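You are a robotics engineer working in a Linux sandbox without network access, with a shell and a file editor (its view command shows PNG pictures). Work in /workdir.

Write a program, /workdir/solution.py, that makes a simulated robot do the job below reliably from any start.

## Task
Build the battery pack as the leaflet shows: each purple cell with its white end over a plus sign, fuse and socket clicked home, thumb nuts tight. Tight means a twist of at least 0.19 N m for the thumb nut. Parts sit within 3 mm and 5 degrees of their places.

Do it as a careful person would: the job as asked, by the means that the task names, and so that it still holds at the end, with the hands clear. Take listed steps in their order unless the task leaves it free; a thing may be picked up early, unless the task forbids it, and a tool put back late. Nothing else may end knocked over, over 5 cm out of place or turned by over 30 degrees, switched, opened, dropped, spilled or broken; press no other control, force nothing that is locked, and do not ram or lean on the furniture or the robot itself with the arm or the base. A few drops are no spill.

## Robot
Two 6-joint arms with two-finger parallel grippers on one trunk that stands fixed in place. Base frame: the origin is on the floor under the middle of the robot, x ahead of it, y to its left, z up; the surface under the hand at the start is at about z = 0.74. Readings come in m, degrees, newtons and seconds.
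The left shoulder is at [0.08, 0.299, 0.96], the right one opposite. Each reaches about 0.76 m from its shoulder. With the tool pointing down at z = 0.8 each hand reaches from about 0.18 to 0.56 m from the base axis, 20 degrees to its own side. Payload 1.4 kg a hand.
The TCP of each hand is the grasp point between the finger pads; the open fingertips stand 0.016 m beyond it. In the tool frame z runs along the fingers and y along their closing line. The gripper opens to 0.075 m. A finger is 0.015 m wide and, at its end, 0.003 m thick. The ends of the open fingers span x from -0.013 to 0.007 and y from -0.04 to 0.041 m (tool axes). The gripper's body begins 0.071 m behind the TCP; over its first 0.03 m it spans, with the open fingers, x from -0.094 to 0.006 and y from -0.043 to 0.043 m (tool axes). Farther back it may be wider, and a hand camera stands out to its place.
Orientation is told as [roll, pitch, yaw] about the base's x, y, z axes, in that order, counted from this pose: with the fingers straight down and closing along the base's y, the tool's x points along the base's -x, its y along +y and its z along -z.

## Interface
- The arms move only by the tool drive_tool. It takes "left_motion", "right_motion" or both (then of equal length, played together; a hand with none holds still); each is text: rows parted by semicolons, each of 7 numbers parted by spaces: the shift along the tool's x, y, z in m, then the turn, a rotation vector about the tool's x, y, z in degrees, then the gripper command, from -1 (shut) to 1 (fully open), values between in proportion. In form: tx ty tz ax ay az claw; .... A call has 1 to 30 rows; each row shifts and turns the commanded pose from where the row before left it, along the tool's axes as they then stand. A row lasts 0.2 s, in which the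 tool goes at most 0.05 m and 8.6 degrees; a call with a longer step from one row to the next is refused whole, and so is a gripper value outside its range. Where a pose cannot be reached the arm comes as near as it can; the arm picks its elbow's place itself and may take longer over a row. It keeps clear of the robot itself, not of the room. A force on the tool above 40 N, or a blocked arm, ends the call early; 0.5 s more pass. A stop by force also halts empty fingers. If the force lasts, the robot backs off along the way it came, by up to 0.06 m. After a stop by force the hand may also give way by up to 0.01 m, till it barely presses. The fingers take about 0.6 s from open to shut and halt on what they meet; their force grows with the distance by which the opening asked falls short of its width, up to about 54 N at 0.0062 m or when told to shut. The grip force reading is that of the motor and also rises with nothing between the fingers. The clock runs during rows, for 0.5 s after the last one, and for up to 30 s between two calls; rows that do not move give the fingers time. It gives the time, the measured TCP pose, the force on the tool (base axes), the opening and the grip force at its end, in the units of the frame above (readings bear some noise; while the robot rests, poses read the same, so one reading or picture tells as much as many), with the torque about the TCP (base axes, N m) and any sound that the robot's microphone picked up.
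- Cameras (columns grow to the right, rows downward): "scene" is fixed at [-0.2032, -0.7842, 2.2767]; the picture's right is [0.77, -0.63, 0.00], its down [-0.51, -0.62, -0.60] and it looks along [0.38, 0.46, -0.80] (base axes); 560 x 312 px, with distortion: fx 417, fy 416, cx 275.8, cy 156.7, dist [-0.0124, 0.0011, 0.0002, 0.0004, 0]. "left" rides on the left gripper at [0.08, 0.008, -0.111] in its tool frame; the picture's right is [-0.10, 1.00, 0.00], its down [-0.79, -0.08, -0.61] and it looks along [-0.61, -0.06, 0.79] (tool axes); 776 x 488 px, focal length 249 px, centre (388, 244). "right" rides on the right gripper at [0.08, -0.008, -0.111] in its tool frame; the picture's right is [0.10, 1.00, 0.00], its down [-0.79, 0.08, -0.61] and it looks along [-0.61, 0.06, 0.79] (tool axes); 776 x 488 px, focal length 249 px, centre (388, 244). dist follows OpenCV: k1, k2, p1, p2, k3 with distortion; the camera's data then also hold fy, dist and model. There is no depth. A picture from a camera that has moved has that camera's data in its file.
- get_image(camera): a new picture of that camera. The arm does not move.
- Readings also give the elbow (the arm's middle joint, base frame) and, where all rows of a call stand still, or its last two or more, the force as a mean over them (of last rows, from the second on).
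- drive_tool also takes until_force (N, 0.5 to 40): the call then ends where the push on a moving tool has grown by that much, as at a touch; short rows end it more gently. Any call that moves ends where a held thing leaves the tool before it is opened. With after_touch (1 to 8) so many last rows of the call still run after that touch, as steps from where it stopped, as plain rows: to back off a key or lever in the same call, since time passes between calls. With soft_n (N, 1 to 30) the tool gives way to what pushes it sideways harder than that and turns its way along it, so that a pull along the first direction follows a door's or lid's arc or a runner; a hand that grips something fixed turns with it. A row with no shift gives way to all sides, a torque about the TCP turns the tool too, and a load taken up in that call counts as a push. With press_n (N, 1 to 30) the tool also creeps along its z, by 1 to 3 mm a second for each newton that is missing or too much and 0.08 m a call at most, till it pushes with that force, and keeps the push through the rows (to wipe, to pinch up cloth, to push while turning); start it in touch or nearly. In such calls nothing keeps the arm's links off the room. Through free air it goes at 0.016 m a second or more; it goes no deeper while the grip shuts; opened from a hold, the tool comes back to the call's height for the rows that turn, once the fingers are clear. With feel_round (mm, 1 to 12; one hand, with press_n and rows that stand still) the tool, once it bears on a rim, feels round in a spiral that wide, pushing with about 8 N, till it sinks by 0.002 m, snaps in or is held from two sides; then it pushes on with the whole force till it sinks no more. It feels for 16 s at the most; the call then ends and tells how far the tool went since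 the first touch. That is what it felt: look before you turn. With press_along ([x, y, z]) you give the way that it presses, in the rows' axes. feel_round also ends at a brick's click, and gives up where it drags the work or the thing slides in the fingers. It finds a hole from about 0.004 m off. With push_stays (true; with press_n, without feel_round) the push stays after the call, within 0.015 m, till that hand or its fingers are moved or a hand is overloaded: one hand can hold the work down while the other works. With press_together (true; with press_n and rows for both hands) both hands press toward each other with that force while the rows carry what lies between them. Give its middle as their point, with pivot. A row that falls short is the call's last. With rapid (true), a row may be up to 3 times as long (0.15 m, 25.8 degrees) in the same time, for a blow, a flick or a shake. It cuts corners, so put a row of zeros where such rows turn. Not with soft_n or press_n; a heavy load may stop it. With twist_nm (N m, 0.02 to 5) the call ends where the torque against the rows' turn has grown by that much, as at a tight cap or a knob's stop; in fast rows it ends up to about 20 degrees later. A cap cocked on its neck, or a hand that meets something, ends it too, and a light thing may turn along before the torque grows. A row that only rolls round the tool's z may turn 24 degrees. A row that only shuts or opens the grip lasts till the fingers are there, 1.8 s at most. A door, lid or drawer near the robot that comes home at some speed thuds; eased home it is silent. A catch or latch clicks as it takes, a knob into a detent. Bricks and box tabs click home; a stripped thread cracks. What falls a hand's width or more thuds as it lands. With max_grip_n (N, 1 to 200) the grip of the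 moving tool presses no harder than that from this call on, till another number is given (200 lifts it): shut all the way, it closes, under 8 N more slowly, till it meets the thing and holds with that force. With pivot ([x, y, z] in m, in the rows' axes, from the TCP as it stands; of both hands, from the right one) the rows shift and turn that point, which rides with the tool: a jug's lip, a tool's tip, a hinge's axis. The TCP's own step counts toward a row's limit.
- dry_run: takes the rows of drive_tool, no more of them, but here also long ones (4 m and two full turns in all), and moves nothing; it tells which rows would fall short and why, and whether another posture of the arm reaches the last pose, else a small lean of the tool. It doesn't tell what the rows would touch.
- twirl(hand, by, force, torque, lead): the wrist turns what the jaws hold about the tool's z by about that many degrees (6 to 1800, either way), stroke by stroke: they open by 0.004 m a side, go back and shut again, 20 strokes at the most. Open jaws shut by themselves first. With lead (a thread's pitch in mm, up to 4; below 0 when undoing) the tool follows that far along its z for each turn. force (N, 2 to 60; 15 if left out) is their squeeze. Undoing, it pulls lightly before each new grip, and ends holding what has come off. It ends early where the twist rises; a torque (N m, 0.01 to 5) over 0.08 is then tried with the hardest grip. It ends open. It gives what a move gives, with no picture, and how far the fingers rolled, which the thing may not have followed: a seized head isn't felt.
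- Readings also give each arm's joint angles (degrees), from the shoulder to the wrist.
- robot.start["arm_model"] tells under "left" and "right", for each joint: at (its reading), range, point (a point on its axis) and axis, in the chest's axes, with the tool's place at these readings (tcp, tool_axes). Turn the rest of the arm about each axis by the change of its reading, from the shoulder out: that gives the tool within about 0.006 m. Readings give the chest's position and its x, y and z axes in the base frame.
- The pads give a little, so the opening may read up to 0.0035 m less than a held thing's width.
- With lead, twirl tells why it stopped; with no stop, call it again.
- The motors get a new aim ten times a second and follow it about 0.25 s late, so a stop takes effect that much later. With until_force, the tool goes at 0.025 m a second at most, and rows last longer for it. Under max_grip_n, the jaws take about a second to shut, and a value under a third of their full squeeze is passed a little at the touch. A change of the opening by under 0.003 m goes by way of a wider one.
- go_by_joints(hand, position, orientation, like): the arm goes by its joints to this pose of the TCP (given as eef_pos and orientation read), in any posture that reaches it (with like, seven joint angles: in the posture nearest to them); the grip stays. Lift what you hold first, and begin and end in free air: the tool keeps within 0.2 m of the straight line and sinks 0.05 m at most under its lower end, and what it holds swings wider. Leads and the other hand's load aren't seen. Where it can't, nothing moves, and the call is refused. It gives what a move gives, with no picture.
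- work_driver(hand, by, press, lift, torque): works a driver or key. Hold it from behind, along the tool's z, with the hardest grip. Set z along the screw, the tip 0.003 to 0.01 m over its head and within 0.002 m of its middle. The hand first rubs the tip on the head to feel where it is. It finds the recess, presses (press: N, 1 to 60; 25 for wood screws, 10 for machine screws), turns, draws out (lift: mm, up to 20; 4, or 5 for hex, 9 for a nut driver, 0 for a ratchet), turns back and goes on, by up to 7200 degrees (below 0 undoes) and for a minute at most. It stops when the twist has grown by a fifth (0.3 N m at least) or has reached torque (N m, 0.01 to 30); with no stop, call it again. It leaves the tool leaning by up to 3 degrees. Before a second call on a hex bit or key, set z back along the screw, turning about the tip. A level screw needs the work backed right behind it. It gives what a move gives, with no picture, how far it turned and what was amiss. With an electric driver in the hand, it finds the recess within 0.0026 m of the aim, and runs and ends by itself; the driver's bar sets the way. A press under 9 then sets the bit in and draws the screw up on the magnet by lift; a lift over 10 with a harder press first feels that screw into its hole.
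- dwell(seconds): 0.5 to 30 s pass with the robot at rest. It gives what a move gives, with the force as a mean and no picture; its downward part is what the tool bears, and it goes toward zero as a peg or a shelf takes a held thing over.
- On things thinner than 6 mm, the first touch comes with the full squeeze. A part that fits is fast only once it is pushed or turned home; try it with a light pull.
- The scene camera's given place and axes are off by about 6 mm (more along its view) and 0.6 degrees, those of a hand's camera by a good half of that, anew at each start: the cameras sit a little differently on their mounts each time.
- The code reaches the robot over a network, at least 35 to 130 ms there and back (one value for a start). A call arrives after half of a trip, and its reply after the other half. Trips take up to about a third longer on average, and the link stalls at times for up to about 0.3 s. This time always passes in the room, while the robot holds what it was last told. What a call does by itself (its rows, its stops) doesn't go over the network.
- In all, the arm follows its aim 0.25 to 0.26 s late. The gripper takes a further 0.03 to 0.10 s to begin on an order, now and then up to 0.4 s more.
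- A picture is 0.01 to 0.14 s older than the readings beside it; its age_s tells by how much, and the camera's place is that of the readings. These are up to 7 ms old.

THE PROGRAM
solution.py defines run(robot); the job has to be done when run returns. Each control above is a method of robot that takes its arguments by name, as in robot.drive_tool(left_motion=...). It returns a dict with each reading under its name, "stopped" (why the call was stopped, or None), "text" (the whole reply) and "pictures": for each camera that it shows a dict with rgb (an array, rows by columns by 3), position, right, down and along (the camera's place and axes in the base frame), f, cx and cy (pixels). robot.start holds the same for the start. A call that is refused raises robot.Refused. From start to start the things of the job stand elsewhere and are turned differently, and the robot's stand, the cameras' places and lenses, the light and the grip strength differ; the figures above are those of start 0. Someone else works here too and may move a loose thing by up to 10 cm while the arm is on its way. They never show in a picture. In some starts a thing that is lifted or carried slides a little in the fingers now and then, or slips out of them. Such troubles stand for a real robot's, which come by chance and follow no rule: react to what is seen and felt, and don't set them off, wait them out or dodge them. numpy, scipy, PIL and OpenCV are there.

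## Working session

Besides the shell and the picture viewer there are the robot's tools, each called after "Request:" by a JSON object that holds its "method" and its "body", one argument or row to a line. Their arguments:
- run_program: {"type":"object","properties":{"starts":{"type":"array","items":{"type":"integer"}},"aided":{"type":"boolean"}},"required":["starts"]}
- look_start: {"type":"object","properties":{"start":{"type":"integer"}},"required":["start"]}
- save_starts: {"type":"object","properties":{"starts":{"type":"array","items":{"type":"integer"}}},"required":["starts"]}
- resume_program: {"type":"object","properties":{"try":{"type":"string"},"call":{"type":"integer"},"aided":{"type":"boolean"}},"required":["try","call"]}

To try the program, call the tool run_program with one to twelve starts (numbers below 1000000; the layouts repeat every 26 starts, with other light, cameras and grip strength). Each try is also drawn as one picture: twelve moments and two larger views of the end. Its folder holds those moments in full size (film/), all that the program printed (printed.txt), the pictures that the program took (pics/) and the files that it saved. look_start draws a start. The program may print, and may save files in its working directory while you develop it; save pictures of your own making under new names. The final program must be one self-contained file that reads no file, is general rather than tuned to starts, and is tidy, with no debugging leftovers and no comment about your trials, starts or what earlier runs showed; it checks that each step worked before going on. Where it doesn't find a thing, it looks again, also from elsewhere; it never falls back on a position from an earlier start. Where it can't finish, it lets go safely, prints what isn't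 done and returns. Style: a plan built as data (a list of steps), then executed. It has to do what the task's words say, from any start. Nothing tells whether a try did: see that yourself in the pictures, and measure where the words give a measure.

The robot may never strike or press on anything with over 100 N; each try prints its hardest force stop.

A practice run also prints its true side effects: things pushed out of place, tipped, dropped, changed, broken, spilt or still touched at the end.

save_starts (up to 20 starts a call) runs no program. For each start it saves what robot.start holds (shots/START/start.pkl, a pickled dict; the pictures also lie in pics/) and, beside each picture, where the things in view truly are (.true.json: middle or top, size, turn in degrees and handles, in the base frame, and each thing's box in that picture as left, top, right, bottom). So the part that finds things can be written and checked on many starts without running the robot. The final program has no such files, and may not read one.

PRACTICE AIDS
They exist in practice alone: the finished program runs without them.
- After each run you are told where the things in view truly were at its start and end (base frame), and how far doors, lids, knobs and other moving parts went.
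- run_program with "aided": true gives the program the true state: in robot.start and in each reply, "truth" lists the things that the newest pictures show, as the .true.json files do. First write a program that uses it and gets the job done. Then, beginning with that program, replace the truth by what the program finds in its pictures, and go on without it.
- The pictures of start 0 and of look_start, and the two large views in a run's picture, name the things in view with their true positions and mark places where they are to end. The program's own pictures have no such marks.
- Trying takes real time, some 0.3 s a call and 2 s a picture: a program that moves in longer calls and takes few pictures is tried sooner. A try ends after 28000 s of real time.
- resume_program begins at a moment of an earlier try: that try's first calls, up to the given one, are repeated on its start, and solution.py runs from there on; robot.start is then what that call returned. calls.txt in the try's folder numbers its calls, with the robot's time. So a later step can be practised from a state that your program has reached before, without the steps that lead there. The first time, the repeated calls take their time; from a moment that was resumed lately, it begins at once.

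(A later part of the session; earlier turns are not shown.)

```bash
cd /workdir; cat dev/src/c_vision.py
```

```text
from a_geom import *  # dev

# ---------------------------------------------------------------- fitting shapes to pictures

UNSEEN, OTHER, BENCH, PALE, GREY, DARK, BLACK, RED, ORANGE, YELLOW, GREEN, BLUE, PURPLE = range(13)
# What things are made of: a typical colour, and the tints that it shows in pictures, the usual one first.
PAINTS = {
    "background": ((110, 150, 185), (UNSEEN, *range(1, 13))),
    "hand": ((50, 52, 58), (UNSEEN, DARK, BLACK, GREY)),
    "plastic": ((185, 188, 192), (GREY, PALE, DARK)),
    "base": ((150, 152, 155), (GREY, PALE, DARK)),
    "floor": ((120, 122, 126), (GREY, PALE, DARK)),
    "steel": ((215, 215, 220), (GREY, PALE, DARK, BENCH, OTHER)),
    "white": ((225, 226, 228), (GREY, PALE)),
    "hole": ((100, 125, 150), (UNSEEN, *range(1, 13))),
    "ink": ((22, 22, 24), (BLACK, DARK)),
    "slate": ((62, 65, 72), (DARK, BLACK, GREY)),
    "red": ((200, 50, 45), (RED,)),
    "blue": ((40, 75, 170), (BLUE,)),
    "purple": ((135, 70, 190), (PURPLE,)),
    "orange": ((220, 100, 30), (ORANGE, RED)),
    "yellow": ((205, 175, 25), (YELLOW,)),
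    "brass": ((150, 115, 25), (YELLOW, ORANGE, BLACK, OTHER)),
    "bore": ((50, 30, 5), (UNSEEN, *range(1, 13))),
    "green": ((50, 115, 65), (GREEN,))}
PAINT_COLOURS = np.array([colour for colour, _ in PAINTS.values()], float)
PAINT_TINTS = np.array([np.isin(np.arange(13), tints) for _, tints in PAINTS.values()])
USUAL_TINTS = np.array([tints[0] for _, tints in PAINTS.values()])


@functools.lru_cache(maxsize=64)
def paint_numbers(shape):
    return np.array([list(PAINTS).index(name) for name in shape.paints])


class View:
    """A picture, with the camera's pose and the shapes of the hand that hide part of it."""

    def __init__(self, picture, camera):
        self.rgb = cv2.GaussianBlur(np.ascontiguousarray(picture["rgb"]), (0, 0), 0.6)
        self.focal = picture["f"]
        self.centre = np.array([picture["cx"], picture["cy"]]) - 0.5
        self.camera = camera
        self.riders, self.sighting, self.balance = [], None, np.ones(3, np.float32)

    def pixels(self, local):
        return local[..., :2] / np.maximum(local[..., 2:], 1e-6) * self.focal + self.centre

    def project(self, points):
        return self.pixels(apply(inv(self.camera), points))

    def rays(self, pixels):
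        flat = (np.asarray(pixels) - self.centre) / self.focal
        return np.concatenate([flat, np.ones_like(flat[..., :1])], -1)

    def on_level(self, pixels, height):
        """Where the pixels' rays meet the level plane at that height."""
        rays = self.rays(pixels) @ self.camera[:3, :3].T
        return self.camera[:3, 3] + rays * (height - self.camera[2, 3]) / np.minimum(rays[..., 2:], -1e-6)

    def inside(self, pixels, margin=3):
        return ((pixels > margin) & (pixels < np.array(self.rgb.shape[1::-1]) - 1 - margin)).all(-1)

    def sample(self, pixels):
        if not pixels.size:
            return np.zeros((*pixels.shape[:-1], 3))
        pixels = pixels.astype(np.float32)
        return cv2.remap(self.rgb, pixels[..., 0], pixels[..., 1], cv2.INTER_LINEAR,
                         borderMode=cv2.BORDER_REPLICATE).astype(np.float32)

    def tints(self):
        """The kind of colour at each pixel."""
        hue, saturation, value = cv2.split(cv2.cvtColor(self.rgb * self.balance / 185, cv2.COLOR_RGB2HSV))
        bluish = (hue > 192) & (hue < 232)
        vivid = (saturation > 0.42) & (value > 0.22)
        rules = {RED: vivid & ((hue < 11) | (hue > 335)),
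                 ORANGE: vivid & (hue < 31),
                 YELLOW: vivid & (hue < 64),
                 GREEN: (saturation > 0.25) & (value > 0.2) & (hue > 108) & (hue < 175),
                 PURPLE: (saturation > 0.25) & (value > 0.22) & (hue > 245) & (hue < 310),
                 BLUE: vivid & (hue > 200) & (hue < 245) & (saturation > 0.63),
                 BLACK: value < 0.2,
                 BENCH: bluish & (saturation > 0.27) & (value > 0.5),
                 DARK: (value < 0.55) & (saturation < 0.36),
                 PALE: bluish & (saturation > 0.15),
                 GREY: saturation < 0.2}
        tints = np.select(list(rules.values()), list(rules), OTHER).astype(np.uint8)
        rows, columns = tints.shape
        coarse = np.mgrid[2:rows:4, 2:columns:4][::-1].transpose(1, 2, 0)
        hand = (self.trace([], self.rays(coarse.reshape(-1, 2)))[1] >= 0).reshape(coarse.shape[:2])
        hand = cv2.dilate(hand.astype(np.uint8), np.ones((3, 3), np.uint8))
        tints[cv2.resize(hand, (columns, rows), interpolation=cv2.INTER_NEAREST) > 0] = UNSEEN
        return tints

    def tints_at(self, points):
        local = apply(inv(self.camera), points)
        pixels = self.pixels(local)
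        seen = (local[..., 2] > 20) & self.inside(pixels, 0)
        column, row = np.moveaxis(np.rint(pixels * seen[..., None]).astype(int), -1, 0)
        return np.where(seen, self.tints[row, column], UNSEEN)

    def trace(self, bodies, rays):
        """Depth, body number, paint and expected colour for rays in the camera's frame."""
        depth, which = np.full(len(rays), np.inf), np.full(len(rays), -1)
        paint, light = np.zeros(len(rays), int), np.ones(len(rays))
        bodies = list(bodies) + [(shape, self.camera @ at) for shape, at in self.riders]
        for number, (shape, at) in enumerate(bodies):
            eye = inv(at) @ self.camera
            turned = rays @ eye[:3, :3].T
            near = np.flatnonzero(shape.may_meet(eye[:3, 3], turned))
            if len(near):
                reach, solid, normal = shape.cast(eye[:3, 3], turned[near])
                first = reach < depth[near]
                hit = near[first]
                depth[hit], which[hit] = reach[first], number
                paint[hit] = paint_numbers(shape)[solid[first]]
                light[hit] = 0.7 + 0.3 * normal[first] @ at[2, :3]
        return depth, which, paint, PAINT_COLOURS[paint] * light[:, None]


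def colour_balance(views):
    """Gains that give the bench its usual colour in the pictures of one camera."""
    colours = []
    for view in views:
        pixels = view.project(view.camera[:3, 3] * [1, 1, 0] + grid(range(-60, 121, 10), range(-150, 151, 10), 0))
        colours.append(view.sample(pixels[None, view.inside(pixels)])[0])
    colours = np.vstack(colours).astype(np.float32)
    hue, saturation, value = cv2.cvtColor(colours[None], cv2.COLOR_RGB2HSV)[0].T
    bench = (hue > 185) & (hue < 235) & (saturation > 0.22) & (saturation < 0.62) & (value > 80)
    bench &= saturation >= np.percentile(saturation[bench], 30)
    return (PAINT_COLOURS[0] / np.median(colours[bench], 0)).astype(np.float32)


class Edges:
    """The edges of one body that a view should show, and what lies on either side of each."""

    SIDES = np.array([1, -1])[:, None, None]

    def __init__(self, view, shape, at, others=(), most=700, margin=3.0):
        self.view = view
        seen = inv(view.camera) @ at
        points, tangents = shape.outline(inv(seen)[:3, 3])
        local = apply(seen, points)
        keep = np.flatnonzero((local[:, 2] > 25) & view.inside(view.pixels(local)))
        runs = np.abs(tangents[keep]).argmax(1)
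        rare_first = np.random.default_rng(0).random(len(keep)) * np.bincount(runs, minlength=3)[runs]
        keep = keep[np.argsort(rare_first)[:4 * most]]
        bodies = [(shape, at)] + list(others)
        depth = view.trace(bodies, local[keep] / local[keep, 2:])[0]
        keep = keep[depth > local[keep, 2] - 0.08]
        pixels = view.pixels(local[keep])
        run = view.pixels(local[keep] + 0.1 * tangents[keep] @ seen[:3, :3].T) - pixels
        normals = unit(run[:, ::-1] * [1, -1])
        probes = (pixels + self.SIDES * normals).reshape(-1, 2)
        depth, which, paint, colour = (a.reshape(2, len(keep), *a.shape[1:])
                                       for a in view.trace(bodies, view.rays(probes)))
        colour = np.where(paint[..., None] == 0, view.sample(pixels + margin * self.SIDES * normals),
                          colour / view.balance)
        step = colour[0] - colour[1]
        covered = ((which > 0) & (depth < local[keep, 2] - 1.5)).any(0)
        plain = (np.linalg.norm(step, axis=1) > 40) | (which < 0).any(0)
        good = np.flatnonzero(plain & ~covered & (which == 0).any(0))[:most]
        self.index, self.paint = keep[good], paint[:, good]
        self.points, self.normals, self.step = points[self.index], normals[good], step[good]
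        self.found, self.weight = pixels[good], np.zeros(len(good))

    def tints_agree(self, at, moves):
        """For each move in the picture, side and edge: whether the tint there is what it should be."""
        allowed = PAINT_TINTS[self.paint]
        for side in (0, 1):
            bare = np.flatnonzero(self.paint[side] == 0)
            allowed[side, bare, USUAL_TINTS[self.paint[1 - side, bare]]] = False
        probes = self.view.project(apply(at, self.points)) + np.where(
            self.paint == 0, 2.6, 1.6)[..., None] * self.SIDES * self.normals
        column, row = np.moveaxis(np.rint(probes).astype(int) + np.array(moves, int)[:, None, None], -1, 0)
        rows, columns = self.view.tints.shape
        tints = self.view.tints[row.clip(0, rows - 1), column.clip(0, columns - 1)]
        return allowed[[[0], [1]], np.arange(len(self.points)), tints]

    def slid(self, at, mm):
        """The pose, moved across the view by `mm` at most, at which the tints agree best."""
        if len(self.points) < 8:
            return at
        middle = apply(at, self.points.mean(0))
        scale = apply(inv(self.view.camera), middle)[2] / self.view.focal
        stride = max(1, int(mm / scale / 6))
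        moves = grid(*[np.arange(-7, 8) * stride] * 2)
        moves = moves[np.hypot(*moves.T) * scale < mm]
        score = self.tints_agree(at, moves).mean((1, 2)) - 0.003 * np.hypot(*moves.T) * scale
        return shift(*self.view.camera[:3, :2] @ moves[score.argmax()] * scale) @ at

    def search(self, at, reach):
        """Finds each edge within `reach` pixels of where the pose puts it."""
        pixels = self.view.project(apply(at, self.points))
        offsets = np.arange(-reach - 1, reach + 1.1, 0.5)
        profile = self.view.sample(pixels[:, None] + offsets[:, None] * self.normals[:, None])
        change = profile[:, 2:] - profile[:, :-2]
        slope = (change * unit(self.step)[:, None]).sum(2)
        slope *= np.clip(slope / (np.linalg.norm(change, axis=2) + 1e-6) / 0.7, 0, 1)
        before, here, after = slope[:, :-2], slope[:, 1:-1], slope[:, 2:]
        offsets = offsets[2:-2]
        full = 0.3 * np.maximum(np.linalg.norm(self.step, axis=1, keepdims=True), 30)
        strength = np.minimum(here / full, 1) * ((here > before) & (here >= after) & (here > 4))
        peak = (strength * np.exp(-0.7 * (offsets / reach) ** 2)).argmax(1)
        pick = np.arange(len(peak)), peak
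        bend = np.minimum(before[pick] - 2 * here[pick] + after[pick], -1e-6)
        fine = np.clip(0.25 * (before[pick] - after[pick]) / bend, -0.3, 0.3)
        self.found = pixels + (offsets[peak] + fine)[:, None] * self.normals
        self.weight = np.clip((strength[pick] - 0.15) / 0.5, 0, 1)

    def misses(self, at):
        return ((self.view.project(apply(at, self.points)) - self.found) * self.normals).sum(1)

    def equations(self, at, scale):
        """Robust normal equations for a nudge of the body's pose."""
        world = apply(at, self.points)
        local = apply(inv(self.view.camera), world)
        slant = (self.normals * local[:, :2]).sum(1) / local[:, 2]
        rate = (np.c_[self.normals, -slant] * self.view.focal / local[:, 2:]) @ self.view.camera[:3, :3].T
        jacobian = np.c_[rate, np.cross(world - at[:3, 3], rate)]
        miss = self.misses(at)
        weight = self.weight / (1 + (miss / scale) ** 2) ** 2
        return (jacobian.T * weight) @ jacobian, -(jacobian.T * weight) @ miss

    def support(self, at):
        return (self.weight / (1 + (self.misses(at) / 0.9) ** 4)).sum()


def stiffness(mm, degrees, axes=np.eye(3)):
    """The information matrix of a pose that is known to so many mm and degrees along the axes."""
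    spread = np.r_[np.ones(3) * mm, np.radians(np.ones(3) * degrees)]
    frame = np.kron(np.eye(2), axes)
    return frame @ np.diag(spread ** -2.0) @ frame.T


class Fit:
    """The pose of a shape that best matches the edges in the views, starting from a guess.

    Where there are several views, each may see the shape a little off, as its camera is.
    With `slide`, the colours first place it in each view, within so many mm."""

    def __init__(self, views, shape, guess, prior, others=(), reaches=(6, 3, 1.5), most=700, slide=0):
        own = [Edges(view, shape, guess, others, 120).slid(guess, slide) if slide else guess for view in views]
        at = own[0] if len(views) == 1 else guess
        firm = stiffness(1.4, 0.3) if len(views) > 1 else stiffness(0.003, 0.001)
        for stage, reach in enumerate(reaches):
            if stage == 0 or np.abs(difference(at, traced) * [1, 1, 1, 40, 40, 40]).max() > 1:
                traced = at
                self.edges = [Edges(view, shape, seen, others, most, reach + 1) for view, seen in zip(views, own)]
            for _ in range(2):
                for edges, seen in zip(self.edges, own):
                    edges.search(seen, reach)
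                for scale in (0.8 * reach, 0.5 * reach):
                    terms = [edges.equations(seen, scale) for edges, seen in zip(self.edges, own)]
                    normals, pulls = np.array([t[0] for t in terms]), np.array([t[1] for t in terms])[..., None]
                    gaps = difference(np.array(own), at)[..., None]
                    apart = np.linalg.norm(gaps[:, :3], axis=1, keepdims=True)
                    tie = firm / (1 + (apart / max(3, np.median(apart))) ** 2)
                    gains = np.linalg.inv(normals + tie)
                    self.information = (tie @ gains @ normals).sum(0)
                    pull = (tie @ gains @ (pulls + normals @ gaps)).sum(0)[:, 0] + prior @ difference(guess, at)
                    step = np.linalg.solve(self.information + prior, pull)
                    steps = gains @ (pulls + tie @ (step[:, None] - gaps))
                    at, own = nudged(at, step), [nudged(seen, delta[:, 0]) for seen, delta in zip(own, steps)]
        self.pose, self.own = at, own
        self.count = sum(len(edges.points) for edges in self.edges)
        self.support = sum(edges.support(seen) for edges, seen in zip(self.edges, own))
        self.share = self.support / max(self.count, 1)

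    def agreement(self):
        """The share of the edges that have the right tints on both sides."""
        return sum(edges.tints_agree(seen, [(0, 0)]).all(1).sum()
                   for edges, seen in zip(self.edges, self.own)) / max(self.count, 1)


class Overhead:
    """The views merged into maps of a patch of the bench, as if seen from straight above."""

    def __init__(self, views, low, high, step=2.0):
        self.views, self.low, self.step = views, np.array(low[:2], float), step
        self.x, self.y = (np.arange(a, b, step, dtype=np.float32) for a, b in zip(low, high))
        self.layers = {}

    def layer(self, view, height):
        """The view's tint at each cell of the level plane at that height."""
        seen = inv(view.camera) @ shift(*self.low, height)
        plane = seen[:3, [1, 0, 3]] * [self.step, self.step, 1]
        lens = np.array([[view.focal, 0, view.centre[0]], [0, view.focal, view.centre[1]], [0, 0, 1]])
        return cv2.warpPerspective(view.tints, lens @ plane, (len(self.y), len(self.x)),
                                   flags=cv2.WARP_INVERSE_MAP | cv2.INTER_NEAREST)

    def weights(self):
        """For each view, how much it counts at each cell: the more, the steeper it looks down on it."""
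        cameras = np.array([view.camera[:3, 3] for view in self.views], np.float32)
        return [np.rint(255 * (z * z / ((self.x[:, None] - x) ** 2 + (self.y - y) ** 2 + z * z)) ** 3).astype(np.uint8)
                for x, y, z in cameras]

    def share(self, tints, height):
        """At each cell, the share of the views that show one of the tints."""
        if height not in self.layers:
            votes = np.zeros((13, len(self.x) * len(self.y)), np.uint16)
            for view, weight in zip(self.views, self.weights):
                near = np.flatnonzero(weight > 1)
                votes[self.layer(view, height).ravel()[near], near] += weight.ravel()[near]
            votes[UNSEEN] = 0
            self.layers[height] = (votes * (np.float32(255) / (votes.sum(0, np.float32) + 1))).astype(np.uint8)
        return self.layers[height][list(tints)].sum(0, np.float32).reshape(len(self.x), -1) / 255

    def cells(self, points):
        index = np.rint((points[..., :2] - self.low) / self.step).astype(int)
        return np.clip(index[..., 0], 0, len(self.x) - 1), np.clip(index[..., 1], 0, len(self.y) - 1)

    def search(self, pattern, yaws, count, apart):
        """The best matches of a pattern, as (score, level pose on the bench), `apart` mm from each other.

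        A pattern lists (weight, tints, height, points); its first entry tells where to try it."""
        maps = [self.share(tints, height) for _, tints, height, _ in pattern]
        anchor = pattern[0][3].mean(0)
        near = cv2.blur(maps[0], (5, 5))[::2, ::2]
        spots = np.argwhere(near > 0.25 * min(near.max(), 0.8) + 0.01) * 2
        if not len(spots):
            return []
        border = int(260 / self.step)
        width = len(self.y) + 2 * border
        maps = [np.pad(shares, border).ravel() for shares in maps]
        scores = np.zeros((len(yaws), len(spots)), np.float32)
        for k, axes in enumerate(turn(Z, yaws)[:, :2, :2]):
            for shares, (weight, _, _, points) in zip(maps, pattern):
                offsets = np.rint((points - anchor) @ axes.T / self.step).astype(int) + border
                scores[k] += weight * shares[(offsets @ [width, 1])[:, None] + spots @ [width, 1]].mean(0)
        scores /= sum(max(entry[0], 0) for entry in pattern)
        spots = spots * self.step + self.low
        best, matches = scores.max(0), []
        while len(matches) < count and best.max() > 0:
            i = best.argmax()
            matches.append((best[i], shift(*spots[i]) @ turn(Z, yaws[scores[:, i].argmax()]) @ shift(*-anchor)))
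            best[np.linalg.norm(spots - spots[i], axis=1) < apart] = 0
        return matches
```

```bash
cd /workdir; cat dev/src/d_hand.py dev/src/e_parts.py
```

```text
from b_arm import *  # dev
from c_vision import *  # dev

# ---------------------------------------------------------------- the hand

FULL_GAP = 75.0
TIP = 16.0
# Sections of a finger: tool z, front x, outer and inner face counted from half the gap.
FINGER_SECTIONS = ((TIP, -5.4, 2.74, 0.13), (2, -18, 5.24, 0.13), (-11, -29.8, 7.63, 0.96),
                   (-40, -56.4, 19.84, 2.88), (-54, -72, 28, 3.0))
FINGER_BACK = 5.65


def hand_shape(gap):
    solids = [box((-94, 3), (-42, 42), (-66, -85), "hand", 0),
              box((-80, -7), (-39, 39), (-85, -104), "hand", 0),
              rod(2, (-43, 0), 31, (-100, -210), "hand", 0)]
    for side in (1, -1):
        for k in range(4):
            corners = [(x, side * (gap / 2 + y), z) for z, front, outer, inner in FINGER_SECTIONS[k:k + 2]
                       for x, y in ((front, inner), (FINGER_BACK, inner), (FINGER_BACK, outer), (front, inner + 1.5))]
            edges = [(0, 4), (2, 6)] * (k < 3) + [(0, 1), (1, 2), (2, 3), (3, 0)] * (k == 0)
            solids.append(hull(corners, "hand", edges, 1.5))
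        solids.append(box((-80, 7), (0, side * (gap / 2 + 29)), (-54, -72), "hand", 0))
    return Shape(solids)


@functools.lru_cache(maxsize=64)
def hand_points(gap):
    """Points on the hand and its camera, and as a fourth column the room that each of them needs."""
    points = [grid(np.linspace(-95, 8, 6), np.linspace(-43, 43, 5), (-58, -100)),
              grid((-78, -35, 7), (-gap / 2 - 29, gap / 2 + 29), (-54, -72)),
              grid((70, 95), (-20, 0, 20), (-104, -132)), grid((20, 45), (-15, 15), -116),
              grid((-75, -43, -11), (-31, 0, 31), (-140, -190))]
    for side in (1, -1):
        rings = [[(x, side * (gap / 2 + y), z) for x, y in (
            (front, inner), (FINGER_BACK, inner), (FINGER_BACK, outer), (front / 2, 0.8 * outer), (front, inner + 1.5))]
            for z, front, outer, inner in FINGER_SECTIONS]
        points += [rings[0], along(*rings[0][:2], 2.5)[0], along(rings[0][2], rings[0][4], 2.5)[0]]
        for step, lower, upper in zip((2.5, 4, 8, 12), rings, rings[1:]):
            points += [along(a, b, step)[0] for a, b in zip(lower, upper)]
    points = np.vstack(points)
    return np.c_[points, 0.06 * np.hypot(points[:, 0], points[:, 2] - TIP)]


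def reported_camera(picture):
    axes = Rotation.from_matrix(np.array([picture[k] for k in ("right", "down", "along")]).T).as_matrix()
    return pose(np.array(picture["position"]) * 1000 - BENCH_Z * Z, axes)


class Arm:
    """One arm. Its poses are true poses: the readings, corrected by the calibration."""

    def __init__(self, robot, side):
        self.robot, self.side = robot, side
        self.sign = 1 if side == "left" else -1
        self.model = Kinematics(robot.start, side)
        self.offsets, self.give, self.base = np.zeros(6), USUAL_GIVE, np.eye(4)
        self.read(robot.start)
        self.told_mount = inv(self.model.forward(self.joints)) @ reported_camera(robot.start["pictures"][side])
        self.mount, self.balance = self.told_mount, np.ones(3, np.float32)
        self.aim, self.lag = self.joints, np.zeros(6)
        self.opening = FULL_GAP

    def read(self, reply):
        name = self.side + "_"
        axes = Rotation.from_euler("xyz", reply[name + "orientation"], degrees=True).as_matrix()
        told = pose(np.array(reply[name + "eef_pos"]) * 1000 - BENCH_Z * Z, axes) @ POINTING_DOWN
        self.joints = self.model.inverse(told)
        self.gap = reply[name + "finger_gap"] * 1000
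        self.force = np.array(reply[name + "wrist_force"])
        self.moment = np.array(reply[name + "moment"])
        self.stopped, self.text = reply["stopped"], reply["text"]

    def tool_at(self, joints):
        return self.base @ self.model.forward(joints + self.offsets + self.give * self.model.weight_torques(joints))

    def joints_for(self, tools):
        joints = self.model.inverse(inv(self.base) @ tools) - self.offsets
        return joints - self.give * self.model.weight_torques(joints)

    @property
    def tool(self):
        return self.tool_at(self.joints)

    def send(self, aims, **options):
        """Plays one row for each joint aim. Tells whether they all ran."""
        tools = self.model.forward(np.vstack([self.aim, aims]))
        claw = np.clip(2 * self.opening / FULL_GAP - 1, -1, 1)
        rows = [" ".join(f"{v:.6f}" for v in (*step[:3, 3] / 1000, *np.degrees(rotvec(step)), claw))
                for step in inv(tools[:-1]) @ tools[1:]]
        for first in range(0, len(rows), 30):
            motion = {self.side + "_motion": "; ".join(rows[first:first + 30])}
            self.read(self.robot.drive_tool(**motion, **options))
            if self.stopped:
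                self.aim = self.joints
                return False
        self.aim = aims[-1]
        return True

    def follow(self, waypoints, pace=30.0, **options):
        """Goes through joint waypoints, at some `pace` mm a row at most, starting and ending smoothly."""
        corners = np.vstack([self.aim, np.atleast_2d(waypoints) + self.lag])
        fine = np.vstack([np.linspace(a, b, 8, endpoint=False) for a, b in zip(corners, corners[1:])] + [corners[-1]])
        tools = self.model.forward(fine)
        steps = inv(tools[:-1]) @ tools[1:]
        turns = np.degrees(Rotation.from_matrix(steps[:, :3, :3]).magnitude())
        rows = np.maximum(np.linalg.norm(steps[:, :3, 3], axis=1) / pace, turns / min(7.5, pace / 3))
        rows = np.r_[0, np.cumsum(rows + 1e-9)]
        count = int(np.ceil(rows[-1])) + 4
        speeds = np.minimum(1, (np.minimum(np.arange(count), np.arange(count)[::-1]) + 0.5) / 3.5)
        marks = np.cumsum(speeds) / speeds.sum() * rows[-1]
        return self.send(np.array([np.interp(marks, rows, column) for column in fine.T]).T, **options)

    def glide(self, target, pace=8.0, **options):
        """Goes straight to a tool pose; what the way has sideways is done first."""
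        start = self.tool_at(self.aim - self.lag)
        way = difference(target, start)
        sinking = way[2] < -2 * np.hypot(*way[:2])
        shares = np.linspace(0.1, 1, 10)[:, None] * np.ones(6)
        if sinking:
            shares[:, [0, 1, 3, 4, 5]] = np.minimum(2 * shares[:, :1], 1)
        joints = self.joints_for(np.array([nudged(start, share * way) for share in shares]))
        return self.follow(np.clip(joints, JOINT_LOW, JOINT_HIGH), pace, **options)

    def learn_lag(self, trust):
        """After a free descent: notes how far the joints stay behind their aim."""
        self.lag = self.lag + trust * (self.aim - self.joints - self.lag)

    def grip(self, opening, **options):
        self.opening = opening
        return self.send([self.aim], **options)

    def look(self):
        picture = self.robot.get_image(camera=self.side)["pictures"][self.side]
        view = View(picture, None)
        view.arm, view.gap = self, self.gap
        view.joints = self.model.inverse(reported_camera(picture) @ inv(self.told_mount))
        self.situate(view)
        return view

    def situate(self, view):
        view.camera = self.tool_at(view.joints) @ self.mount
        view.balance = self.balance
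        view.riders = [(hand_shape(view.gap), inv(self.mount))]
from c_vision import *  # dev

# ---------------------------------------------------------------- the housing
# Its frame: the origin under the middle of its jig, x toward the blue wall, y toward the cell bay.

JIG_LIFT = 2.0
FLOOR = 7.6
CELL_YS = 118.2 - 22.22 * np.arange(8)
PLUS_SIDES = (1, 1, -1, -1, 1, 1, -1, -1)
STUDS = grid((27.25, -27.25), (144.1, -144.1))


def housing_shape():
    solids = [box((-58.4, 58.4), (-176.2, 176.2), (0, 3), "base", 6),
              box((-40, 40), (-131, 130.9), (3, FLOOR), "floor", 0),
              box((-42.9, 42.9), (139.1, 157.2), (3, 41.4), "plastic", 3),
              box((-42.9, 42.9), (-157.2, -131), (3, 41.4), "plastic", 3),
              box((-42.9, 42.9), (130.9, 139.1), (3, 26.5), "plastic"),
              box((-40, 40), (-54.7, -50), (FLOOR, 26.5), "plastic"),
              box((-40, 40), (-58.3, -54.7), (FLOOR, 34.8), "plastic"),
              box((0, 4.9), (-124.8, -64.6), (FLOOR, 19.5), "plastic"),
              box((-36.4, -8), (-80, -69.2), (FLOOR, 20.3), "ink", 2),
              box((-40, -19.6), (-91.4, -89.2), (FLOOR, 23.8), "plastic", 2),
              box((-40, -19.6), (-118.3, -116.1), (FLOOR, 23.8), "plastic", 2),
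              box((-21.8, -19.6), (-118.3, -89.2), (FLOOR, 23.8), "plastic", 2)]
    for s, paint in ((1, "blue"), (-1, "red")):
        solids += [box((s * 40.9, s * 42.9), (-131, 130.9), (3, 29.7), "plastic", 5),
                   box((s * 39.8, s * 41), (-131, 130.9), (3, 28.2), "plastic", 0),
                   box((s * 40.9, s * 43), (-50, 130.9), (26.9, 29.8), paint, 5),
                   box((s * 39.7, s * 39.8), (-50, 130.9), (20.6, 28), paint, 5),
                   box((s * 10.8, s * 42.9), (130.9, 139.1), (26.5, 41.5), "plastic", 3),
                   box((s * 10.8, s * 40), (-54.7, -50), (26.5, 34.7), "plastic", 3),
                   box((-50, 50), (s * 158, s * 169.5), (3, 15.1), "ink")]
        solids += [box((s * 43.5, s * 55), (t * 133.7, t * 158), (3, 15.1), "ink") for t in (1, -1)]
    solids += [rod(2, stud, 2.95, (41.4, 57.4), "steel", 2) for stud in STUDS]
    for y in (-68.3, -120.6):
        solids += [rod(2, (31, y), 4.8, (FLOOR, 19.5), "plastic", 2), rod(2, (31, y), 1.8, (19.5, 27), "plastic", 0)]
    solids += [box((-32.4, 32.4), (y - 1.2, y + 1.2), (FLOOR, 17.4), "plastic", 5)
               for y in np.r_[CELL_YS + 11.11, CELL_YS[-1] - 11.11]]
    for y, s in zip(CELL_YS, PLUS_SIDES):
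        solids += [box((s * 4.2, s * 31), (y - 7.9, y + 7.9), (FLOOR, FLOOR + 0.1), "ink", 3),
                   box((s * 8.4, s * 18.9), (y - 1.2, y + 1.2), (FLOOR, FLOOR + 0.15), "white", 2.5),
                   box((s * 12.4, s * 14.8), (y - 5.3, y + 5.3), (FLOOR, FLOOR + 0.2), "white", 2.5)]
    return Shape(solids)


HOUSING = housing_shape()
HOUSING_PATTERN = (
    (2, (RED,), 30, grid(-42, np.arange(-46, 128, 8))),
    (-1, (RED,), 30, grid((-42, -54, -30), np.arange(-130, -55, 10))),
    (1, (GREY, PALE), 41, grid((-36, -12, 12, 36), (-150, -137, 143, 152))),
    (1, (BLACK, DARK), 14, np.vstack([grid(np.arange(-45, 46, 15), (-164, 164)), grid(-50, (-150, -140, 140, 150))])),
    (1, (BLACK, DARK), 8, np.array([(s * x, y) for y, s in zip(CELL_YS, PLUS_SIDES) for x in (22, 27)])),
    (-1, (BENCH,), 20, grid((-30, 0, 25), np.arange(-150, 151, 30))))


# ---------------------------------------------------------------- the parts
# Each has its origin in its middle, and its axes as they are when it sits in the housing.

UPRIGHT = np.eye(4)
HALF_TURNS = (UPRIGHT, turn(Z, 180))


class Kind:
    """A kind of thing.

    rests: the ways it can lie on the bench. twins: the turns that leave it the same.
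    likenesses: the turns that leave it looking much the same. holds: where fingers can take it,
    as (closing axis, width, how far the fingertips pass the points, points)."""

    def __init__(self, name, solids, rests=(UPRIGHT,), twins=(UPRIGHT,), likenesses=(UPRIGHT,),
                 holds=(), unseen=(), spin=None):
        self.name, self.shape, self.body = name, Shape(solids), Shape(solids + list(unseen))
        self.rests = [shift(z=-apply(rest, self.body.corners)[:, 2].min()) @ rest for rest in rests]
        self.twins, self.likenesses, self.holds, self.spin = np.array(twins), likenesses, holds, spin
        self.tint = PAINTS[solids[0].paint][1][0]
        self.size = np.ptp(self.body.corners, axis=0)

    def skin(self):
        """Points on the surface, with a fourth column for the room that they need."""
        points = np.vstack([self.body.corners, self.body.points[::2]])
        points = points[np.unique(np.round(points / 3), axis=0, return_index=True)[1]]
        return np.c_[points, np.zeros(len(points))]

    def pattern(self, rest):
        """What the overhead maps show of it, and around it, when it lies that way."""
        corners = apply(rest, self.shape.corners)
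        low, high = corners.min(0), corners.max(0)
        step = 2.0 if self.size.max() < 100 else 4.0
        spots = grid(*[np.arange(a - 12.3, b + 12, step) for a, b in zip(low[:2], high[:2])])
        eye = inv(rest) @ shift(z=2000)
        reach, solid, _ = self.shape.cast(eye[:3, 3], np.c_[spots, np.full(len(spots), -2000)] @ eye[:3, :3].T)
        on, paints = np.isfinite(reach), self.shape.paints[solid]

        def entry(weight, tints, chosen, height):
            points = np.random.default_rng(0).permutation(spots[chosen])[:30]
            return weight, tints, 6 * round(height / 6 + 0.3), points

        entries = []
        for paint in dict.fromkeys(self.shape.paints):
            chosen = on & (paints == paint)
            if not entries and chosen.sum() < 4:
                entries.append(entry(1, (self.tint,), on, high[2] / 2))
            elif chosen.sum() >= 4 and PAINTS[paint][1][0] != UNSEEN:
                height = np.median(2000 * (1 - reach[chosen]))
                entries.append(entry(0.4 if entries else 1, PAINTS[paint][1][:1], chosen, height))
        apart = cKDTree(spots[on]).query(spots)[0]
        around = (apart > 4) & (apart < 11)
        ground = tuple({BENCH, PALE, BLACK} - {self.tint})
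        return entries + [entry(-0.5, (self.tint,), around, entries[0][2] - 2), entry(0.4, ground, around, 0)]


def plate(paint, tabs, strips):
    solids = [box((-2.6, 2.6), (-89.6, 89.6), (-16, 16), paint)]
    solids += [box((-2.7, 2.7), (y - 4.2, y + 4.2), (0, 16.1), "steel", 3) for y in tabs]
    solids += [box((-2.75, 2.75), strip, (-13, 0.5), "steel") for strip in strips]
    return Kind(paint + " plate", solids, rests=(UPRIGHT, turn(Y, 90)), twins=HALF_TURNS,
                holds=[(X, 5.2, 4.5, grid(0, np.arange(-75, 76, 25), 12)),
                       (Z, 32, 1.5, grid((-0.5, 0.5), np.arange(-60, 61, 30), 0))])


BLUE_PLATE = plate("blue", (-44.4, 44.4), ((-86, -2.8), (2.8, 86)))
RED_PLATE = plate("red", (-66.7, 0, 66.7), ((-86.2, -47.3), (-41.7, 41.7), (47.3, 86.2)))
CELL = Kind(
    "cell",
    [rod(0, (0, 0), 9.2, (-32.6, 20), "purple"), rod(0, (0, 0), 9.2, (20, 32.6), "white"),
     rod(0, (0, 0), 6.6, (-32.6, -32.7), "slate")],
    rests=(UPRIGHT, turn(Y, -90), turn(Y, 90)), twins=turn(X, np.arange(-24, 25, 8)), likenesses=HALF_TURNS, spin=X,
    holds=[(Y, 18.4, 3.5, grid((0, -9, 9, -18, 18), 0, 0))])
BAR = Kind(
    "bar", [box((-10, 10), (-96.3, 96.3), (-6.9, 6.9), "slate")],
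    rests=(UPRIGHT, turn(Y, 90)), twins=(*HALF_TURNS, turn(X, 180), turn(Y, 180)),
    holds=[(X, 20, 4, grid(0, np.arange(-72, 73, 24), (-1.5, 1.5))),
           (Z, 14, 4, grid((-3, 3), np.arange(-48, 49, 24), 0))])
FUSE = Kind(
    "fuse",
    [box((-13.1, 13.1), (-4.2, 4.2), (-3.7, 15), "orange", 2),
     *(box((s * 3, s * 10.3), (-0.65, 0.65), (-15, -3.7), "steel", 2) for s in (1, -1))],
    rests=(turn(X, 90), turn(X, 180), turn(Y, 90)), twins=HALF_TURNS,
    likenesses=[shift(z=5.6) @ flip @ shift(z=-5.6) for flip in turn(Y, np.array([0, 90, 180, 270]))],
    holds=[(X, 26.2, 2.5, grid(0, (0, -1.5, 1.5), (8, 11))), (Y, 8.4, 4, grid(0, 0, (7, 10))),
           (Z, 30, 2, grid((-6.5, 6.5), 0, 0))])
SOCKET = Kind(
    "socket",
    [box((-8, 8), (-11.1, 11.1), (-15.9, 15.9), "yellow", 2),
     hull([(*corner, z) for z in (15, 16) for corner in ((-6, 0), (4, 6), (4, -6))], "ink", ((3, 4), (4, 5), (5, 3)), 1),
     *(rod(0, (y, -6.2), 2.3, (-8, -8.1), "ink") for y in (-3.8, 3.8))],
    rests=(UPRIGHT, turn(Y, 90), turn(X, 90)), likenesses=(*HALF_TURNS, turn(X, 180), turn(Y, 180)),
    holds=[(Y, 22.2, 4, grid(0, 0, (0, 7, 11))), (X, 16, 4, grid(0, 0, (0, 7, 11))), (Z, 31.8, 4, grid(0, 0, 0))])
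BOARD = Kind(
    "board",
    [box((-19, 19), (-32, 32), (-10, -8.4), "green", 3), box((-10.5, 9.5), (-12, 12), (-8.4, 9.8), "steel", 2),
     *(rod(2, (13, y), 2.7, (-8.4, -8.3), "hole", 1.5) for y in (-26, 26)),
     *(box(x, y, (-8.4, -7), "ink", 2) for x, y in (
         ((-14, -4), (18, 28)), ((0, 4), (19, 25)), ((-14.7, -9), (-24, -18)), ((-5.7, 0), (-24, -18))))],
    likenesses=HALF_TURNS, holds=[(Y, 24, 4.5, grid(-0.5, 0, (1, 4))), (X, 20, 4.5, grid(-0.5, 0, (1, 4)))])
LID = Kind(
    "lid",
    [box((-7.1, 7.1), (-48.8, 48.8), (-2.2, 18.3), "ink", 3),
     *(rod(2, stud, 7.1, (-6.5, -3), "white", 1.5) for stud in STUDS),
     *(rod(2, stud, 3.6, (-3, -2.9), "hole", 1.5) for stud in STUDS)],
    unseen=[box((-43.5, 43.5), (-157, 157), (-6.5, -3.2), "hole", 12),
            *(box((s * 40.5, s * 43.5), (-129, 129), (-18.5, -6.5), "hole", 12) for s in (1, -1))],
    twins=HALF_TURNS, holds=[(X, 14.2, 5, grid(0, (0, -18, 18, -36, 36), 8))])
NUT = Kind(
    "nut",
    [rod(2, (0, 0), 12.9, (-2.2, 7.5), "brass", 2), rod(2, (0, 0), 6.5, (-7.5, -2.2), "brass", 2),
     rod(2, (0, 0), 3.3, (7.5, 7.6), "bore", 1.5), rod(2, (0, 0), 3.3, (-7.6, -7.5), "bore", 1.5)],
    rests=(UPRIGHT, turn(X, 180), turn(X, 90)), twins=turn(Z, np.arange(0, 360, 15)), spin=Z,
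    holds=[(Y, 25.8, 4, grid(0, 0, 3))])
MAT = Kind(
    "mat",
    [box((-71, 71), (-99, 99), (0, 6), "ink", 6), box((23, 54), (-16.5, -5.5), (6, 19.5), "slate", 3),
     *(box((15, 60), (y - 3, y + 3), (6, 12.5), "slate", 3) for y in (42, 78))], likenesses=HALF_TURNS)
TRAY = Kind(
    "tray",
    [box((-81, 81), (-87.5, 87.5), (0, 4), "ink", 6),
     *(box((-78, 78), (y - 2.2, y + 2.2), (4, 7), "slate", 8) for y in (-72, -54, -30, -12, 12, 30, 54, 72))],
    likenesses=(UPRIGHT, turn(Z, 90)))
RACK = Kind("rack", [box((-22.5, 22.5), (-70, 70), (-21, -16), "base", 8),
                     *(box((s * 3.2, s * 6.5), (-65, 65), (-16, -7.5), "base", 8) for s in (1, -1))])
CASE = Kind("housing", HOUSING.solids)
```

```bash
cd /workdir; cat dev/src/f_calib.py dev/src/g_scene.py dev/src/h_find.py
```

```text
from d_hand import *  # dev
from e_parts import *  # dev

# ---------------------------------------------------------------- calibration

EDGE_NOISE = 1.0


def moved_to(information, origin, pivot):
    """The information of a nudge about `origin`, for a nudge about `pivot`."""
    lever = np.eye(6)
    lever[:3, 3:] = np.cross(origin - pivot, np.eye(3))
    return lever.T @ information @ lever


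def measure_mount(arm, views):
    """Finds from the fingers' outlines how the camera sits on the hand; gives how well it is known."""
    prior = stiffness(3.5, 0.4)

    def finger_edges(mount, reach):
        found = []
        for view in views:
            bare = copy.copy(view)
            bare.camera, bare.riders = np.eye(4), []
            edges = Edges(bare, hand_shape(view.gap), inv(mount))
            edges.search(inv(mount), reach)
            found.append(edges)
        return found

    def settle(mount):
        for reach in (7, 4, 2.5, 1.5):
            found = finger_edges(mount, reach)
            for scale in (0.8 * reach, 0.5 * reach, 0.5 * reach):
                hand, told = inv(mount), arm.told_mount[:3, :3]
                terms = [edges.equations(hand, scale) for edges in found]
                lever = np.eye(6)
                lever[:3, 3:] = np.cross(hand[:3, 3], np.eye(3))
                lever = -lever @ np.kron(np.eye(2), told.T)
                information = lever.T @ sum(t[0] for t in terms) @ lever / EDGE_NOISE ** 2 + prior
                pull = lever.T @ sum(t[1] for t in terms) / EDGE_NOISE ** 2 + prior @ difference(arm.told_mount, mount)
                mount = nudged(mount, np.linalg.solve(information, pull))
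        return sum(edges.support(inv(mount)) for edges in found), mount, information

    starts = [arm.told_mount @ shift(x, y) for x, y in ((0, 0), (4, 0), (-4, 0), (0, 5), (0, -5))]
    _, arm.mount, information = max(map(settle, starts), key=lambda result: result[0])
    return information


class Calibration:
    """The housing's pose and each arm's errors, such that they explain all sightings of the housing."""

    WOBBLE = np.linalg.inv(stiffness(0.6, 0.1))

    def __init__(self, arms, mount_information, housing):
        self.arms, self.housing = arms, housing
        self.sightings = {arm: [] for arm in arms}
        self.first_housing, self.first_mounts = housing, {arm: arm.mount for arm in arms}
        blocks = [stiffness(np.array([50, 50, 0.01]), np.array([0.001, 0.001, 10]))]
        for arm in arms:
            blocks += [np.diag(OFFSET_SPREAD ** -2.0), np.diag(GIVE_SPREAD ** -2.0), mount_information[arm],
                       stiffness(np.array([1.5, 1.5, 5]), np.array([0.3, 0.3, 0.01]))]
        self.prior = block_diag(*blocks)
        self.values = np.zeros(len(self.prior))

    def adopt(self, values):
        self.housing = nudged(self.first_housing, values[:6])
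        for arm, own in zip(self.arms, values[6:].reshape(-1, 4, 6)):
            arm.offsets, arm.give = own[0], USUAL_GIVE + own[1]
            arm.mount = nudged(self.first_mounts[arm], own[2])
            arm.base = nudged(shift(*arm.model.foot), own[3]) @ shift(*-arm.model.foot)

    def add(self, view, fit):
        information = moved_to(fit.information / EDGE_NOISE ** 2, fit.pose[:3, 3], view.camera[:3, 3])
        spread = np.linalg.inv(information + stiffness(100, 30)) + self.WOBBLE
        view.sighting = inv(fit.pose) @ view.camera, self.WOBBLE @ np.linalg.inv(spread)
        self.sightings[view.arm].append((view.joints, view.sighting[0], np.linalg.cholesky(np.linalg.inv(spread)).T))
        self.solve()

    def misses(self, arm):
        joints, cameras, roots = map(np.array, zip(*self.sightings[arm]))
        return np.einsum("nij,nj->ni", roots, difference(arm.tool_at(joints) @ arm.mount, self.housing @ cameras))

    def solve(self):
        for _ in range(2):
            normal, pull = self.prior.copy(), -self.prior @ self.values
            for number, arm in enumerate(self.arms):
                if not self.sightings[arm]:
                    continue
                own = np.r_[0:6, 6 + 24 * number:30 + 24 * number]
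                trials = []
                for change in np.vstack([np.eye(len(self.values))[own] * 1e-4, np.zeros(len(self.values))]):
                    self.adopt(self.values + change)
                    trials.append(self.misses(arm))
                miss = trials[-1]
                size = (miss ** 2).sum(1, keepdims=True)
                weight = 1 / np.sqrt(1 + size / max(15, 2 * np.median(size), size[-1, 0] * (len(size) < 4)))
                jacobian = ((np.array(trials[:-1]) - miss) * weight).reshape(len(own), -1) / 1e-4
                normal[np.ix_(own, own)] += jacobian @ jacobian.T
                pull[own] -= jacobian @ (miss * weight).ravel()
            self.values = self.values + np.linalg.solve(normal, pull)
            self.adopt(self.values)

    def situate(self, view):
        """Sets the view's camera pose from the calibration and from what the view itself shows of the housing."""
        view.arm.situate(view)
        if view.sighting:
            camera, gain = view.sighting
            view.camera = nudged(view.camera, gain @ difference(self.housing @ camera, view.camera))
from f_calib import *  # dev

# ---------------------------------------------------------------- the scene and ways through it

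STAND_X = 130.0


class Trouble(Exception):
    """A step went wrong."""


class Thing:
    def __init__(self, kind, at):
        self.kind, self.pose = kind, at

    @property
    def place(self):
        return self.pose[:3, 3]

    def bounds(self):
        corners = apply(self.pose, grid(*self.kind.body.bounds.T))
        return corners.min(0), corners.max(0)

    def distance(self, points):
        return self.kind.body.distance(apply(inv(self.pose), points))


class Scene:
    """What stands on the bench: things of known shape, and a map of the heights of all else."""

    def __init__(self):
        self.things, self.tall = [], None

    def around(self, place, reach, skip=()):
        """The shapes and poses of the things near a place."""
        return [(thing.kind.shape, thing.pose) for thing in self.things
                if thing not in skip and thing.kind not in (MAT, TRAY)
                and np.linalg.norm(np.clip(place, *thing.bounds()) - place) < reach]

    def ground(self, place):
        """The height of the bench, or of the mat or tray on it."""
        return max([0.0] + [thing.kind.body.solids[0].corners[:, 2].max() for thing in self.things
                            if thing.kind in (MAT, TRAY) and thing.distance([[*place[:2], thing.place[2] + 2]])[0] < 0])

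    def clearance(self, frames, points, skip=(), enough=15.0):
        """For each frame: the room that points riding on it have, beyond what they need."""
        frames = np.reshape(frames, (-1, 4, 4))
        world = (points[:, :3] @ frames[:, :3, :3].transpose(0, 2, 1) + frames[:, None, :3, 3]).astype(np.float32)
        room = np.minimum(world[..., 2], np.maximum(world[..., 0] - STAND_X, world[..., 2] - 250))
        if self.tall:
            overhead, heights = self.tall
            room = np.minimum(room, world[..., 2] - heights[overhead.cells(world)])
        room = np.minimum((room - points[:, 3]).min(1), enough)
        frame, point = np.nonzero((world[..., 2] < 75 + enough) & (room > -3)[:, None])
        world = world[frame, point]
        for thing in self.things:
            if thing not in skip:
                low, high = thing.bounds()
                near = np.flatnonzero(((world > low - enough - 8) & (world < high + enough + 8)).all(1))
                for batch in np.array_split(near, len(near) // 4000 + 1) if len(near) else ():
                    distance = thing.distance(world[batch])
                    np.minimum.at(room, frame[batch], distance - points[point[batch], 3])
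        return room

    def raised(self, arm, joints, height):
        """Joints with the tool at least at that height; it is drawn in where the arm is too short."""
        tool = arm.tool_at(joints)
        rise = max(height - tool[2, 3], 0)
        inward = unit((arm.model.foot - tool[:3, 3]) * [1, 1, 0])
        options = arm.joints_for(np.array([shift(*rise * (Z + k * inward)) @ tool for k in (0, 0.15, 0.3, 0.6)]))
        return np.clip(options[np.argmax(np.minimum(slack(options), 1))], JOINT_LOW, JOINT_HIGH)

    def way(self, arm, goal, points, skip=(), last_drop=0.0):
        """The lowest joint waypoints to the goal that keep the points clear of everything."""
        start = arm.aim - arm.lag
        above = self.raised(arm, goal, arm.tool_at(goal)[2, 3] + last_drop)
        best = None
        for height in (0, 50, 70, 90, 115, 145, 180, 220):
            corners = [self.raised(arm, start, height), self.raised(arm, above, height)]
            count = int(np.abs(corners[1] - corners[0]).max() / 1.5) + 2
            room = self.clearance(arm.tool_at(np.linspace(*corners, count)), points, skip).min()
            if best is None or room > best[0]:
                best = room, corners
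            if room >= 12:
                break
        room, corners = best
        if room < 0:
            raise Trouble("there is no free way for the %s arm" % arm.side)
        rising = [self.raised(arm, start, z) for z in np.arange(arm.tool_at(start)[2, 3], height, 25)[1:]]
        sinking = [self.raised(arm, goal, z) for z in np.arange(arm.tool_at(goal)[2, 3], height, 25)[1:]]
        return np.array(rising + corners + sinking[::-1] + [goal])

    def viewpoints(self, arm, target, spots):
        """Free joint poses in which the target lies at one of the spots of the tool's frame."""
        bearing = heading(target - arm.model.foot)
        turns = np.array([tool_pose(target, bearing + yaw, forward)
                          for yaw in range(-100, 101, 20) for forward in (-15, 0, 15, 30, 42, 54)])
        tools = np.concatenate([turns @ shift(*-np.array(spot, float)) for spot in spots])
        joints = arm.joints_for(tools)
        good = np.flatnonzero(slack(joints) > 5)
        good = good[self.clearance(tools[good], hand_points(FULL_GAP)) >= 14]
        return joints[good], tools[good] @ arm.mount
from g_scene import *  # dev

# ---------------------------------------------------------------- finding things


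def quality(fit):
    return np.sqrt(fit.share * fit.agreement) * min(1.0, fit.count / 40)


def best_views(views, place, count):
    """Views that show a place from near by, and from different sides."""
    views = [view for view in views if view.tints_at(place) != UNSEEN]
    ways = np.array([view.camera[:3, 3] - place for view in views]).reshape(-1, 3)
    cost = np.log(np.linalg.norm(ways, axis=1)) + 1.5 * np.maximum(0.75 - unit(ways)[:, 2], 0)
    chosen = []
    while len(chosen) < min(count, len(views)):
        chosen.append(cost.argmin())
        cost += 0.5 * np.exp(-np.sum((unit(ways) - unit(ways[chosen[-1]])) ** 2, 1) / 0.2)
        cost[chosen[-1]] = np.inf
    return [views[i] for i in chosen]


def squared_up(kind, at):
    """The pose with a round thing's free turn taken out."""
    if kind.spin is None:
        return at
    options = at @ turn(kind.spin, np.arange(0, 360, 0.5))
    return options[(20 * options[:, 2, 2] + options[:, 0, 0] + 20 * options[:, 2, 0] * (kind is NUT)).argmax()]


def locate(scene, thing, views, mm=8.0, degrees=8.0, doubt=True):
    """The best fit of a thing near its pose. In doubt, it may also be tipped, or turned so that it looks alike.

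    The fit's score also asks that the thing rests on something."""
    kind = thing.kind
    others = scene.around(thing.place, 40 + kind.size.max() / 2, [thing])
    lean = degrees if kind.holds else 0.3
    prior = stiffness(np.array([mm, mm, min(mm, 4 if kind.holds else 1.5)]), np.array([lean, lean, degrees]))

    def attempt(at):
        fit = Fit(views, kind.shape, at, prior, others, (4.5, 3, 1.5), 160, 1.6 * mm)
        skin = apply(fit.pose, kind.skin[:, :3])
        gap = min([skin[:, 2].min()] + [other.distance(skin).min() for other in scene.things if other is not thing])
        fit.score = quality(fit) / (1 + (max(gap - 3, -4 - skin[:, 2].min(), 0) / 8) ** 2)
        return fit

    best = attempt(thing.pose)
    if doubt and best.score > 0.15:
        best = max([best] + [attempt(best.pose @ other) for other in kind.likenesses[1:]], key=lambda fit: fit.score)
        if 0.3 < best.score < 0.6 and kind.size.max() < 100:
            tipped = [attempt(nudged(best.pose, np.r_[0, 0, 2, 0.3 * axis])) for axis in (X, -X, Y, -Y)]
            best = max([best] + tipped, key=lambda fit: fit.score)
    best.pose = squared_up(kind, best.pose)
    return best


def clash(thing, others):
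    """Whether one of the others, of the same colour, is where the thing would be."""
    kind = thing.kind
    core = apply(thing.pose, np.outer((0, -0.3, 0.3), kind.size * (kind.size == kind.size.max())) + 2 * Z)
    return any(other.kind.tint == kind.tint and bool(other.kind.holds) == bool(kind.holds)
               and other.distance(core).min() < 0.5 for other in others)


def find(scene, overhead, wanted):
    """Looks in the overhead maps for things that the scene lacks; `wanted` tells how many of each kind.

    Gives the things that it has found, which it adds to the scene."""
    scored, sure, found = [], [], []
    for kind, count in wanted.items():
        small = kind.size.max() < 100
        guesses = []
        for k, rest in enumerate(kind.rests):
            matches = overhead.search(kind.pattern(rest), np.arange(0, 360, 8 if small else 3), count + 12, 16)
            guesses += [(match - 0.25 * (k > 0), Thing(kind, shift(z=scene.ground(at[:3, 3])) @ at @ rest))
                        for match, at in matches if match > 0.3]
        tries = 0
        for match, thing in sorted(guesses, key=lambda guess: -guess[0]):
            if sum(other.kind is kind for other in sure) == count or tries == 2 * count + 5:
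                break
            views = best_views(overhead.views, thing.place, 5)
            if views and not clash(thing, scene.things + sure):
                fit = locate(scene, thing, views)
                thing.pose, tries = fit.pose, tries + 1
                scored.append((fit.score, thing))
                log("  ", kind.name, round(match, 2), round(fit.share, 2), round(fit.agreement, 2), round(fit.score, 2), fit.count, fit.pose[:3, 3].round())  # dev
                if fit.score > (0.7 if small else 0.55) and not clash(thing, sure):
                    sure.append(thing)
    for score, thing in sorted(scored, key=lambda entry: -entry[0]):
        lacking = wanted[thing.kind] - sum(other.kind is thing.kind for other in found)
        if score > 0.38 and lacking and not clash(thing, scene.things):
            found.append(thing)
            scene.things.append(thing)
    return found
```

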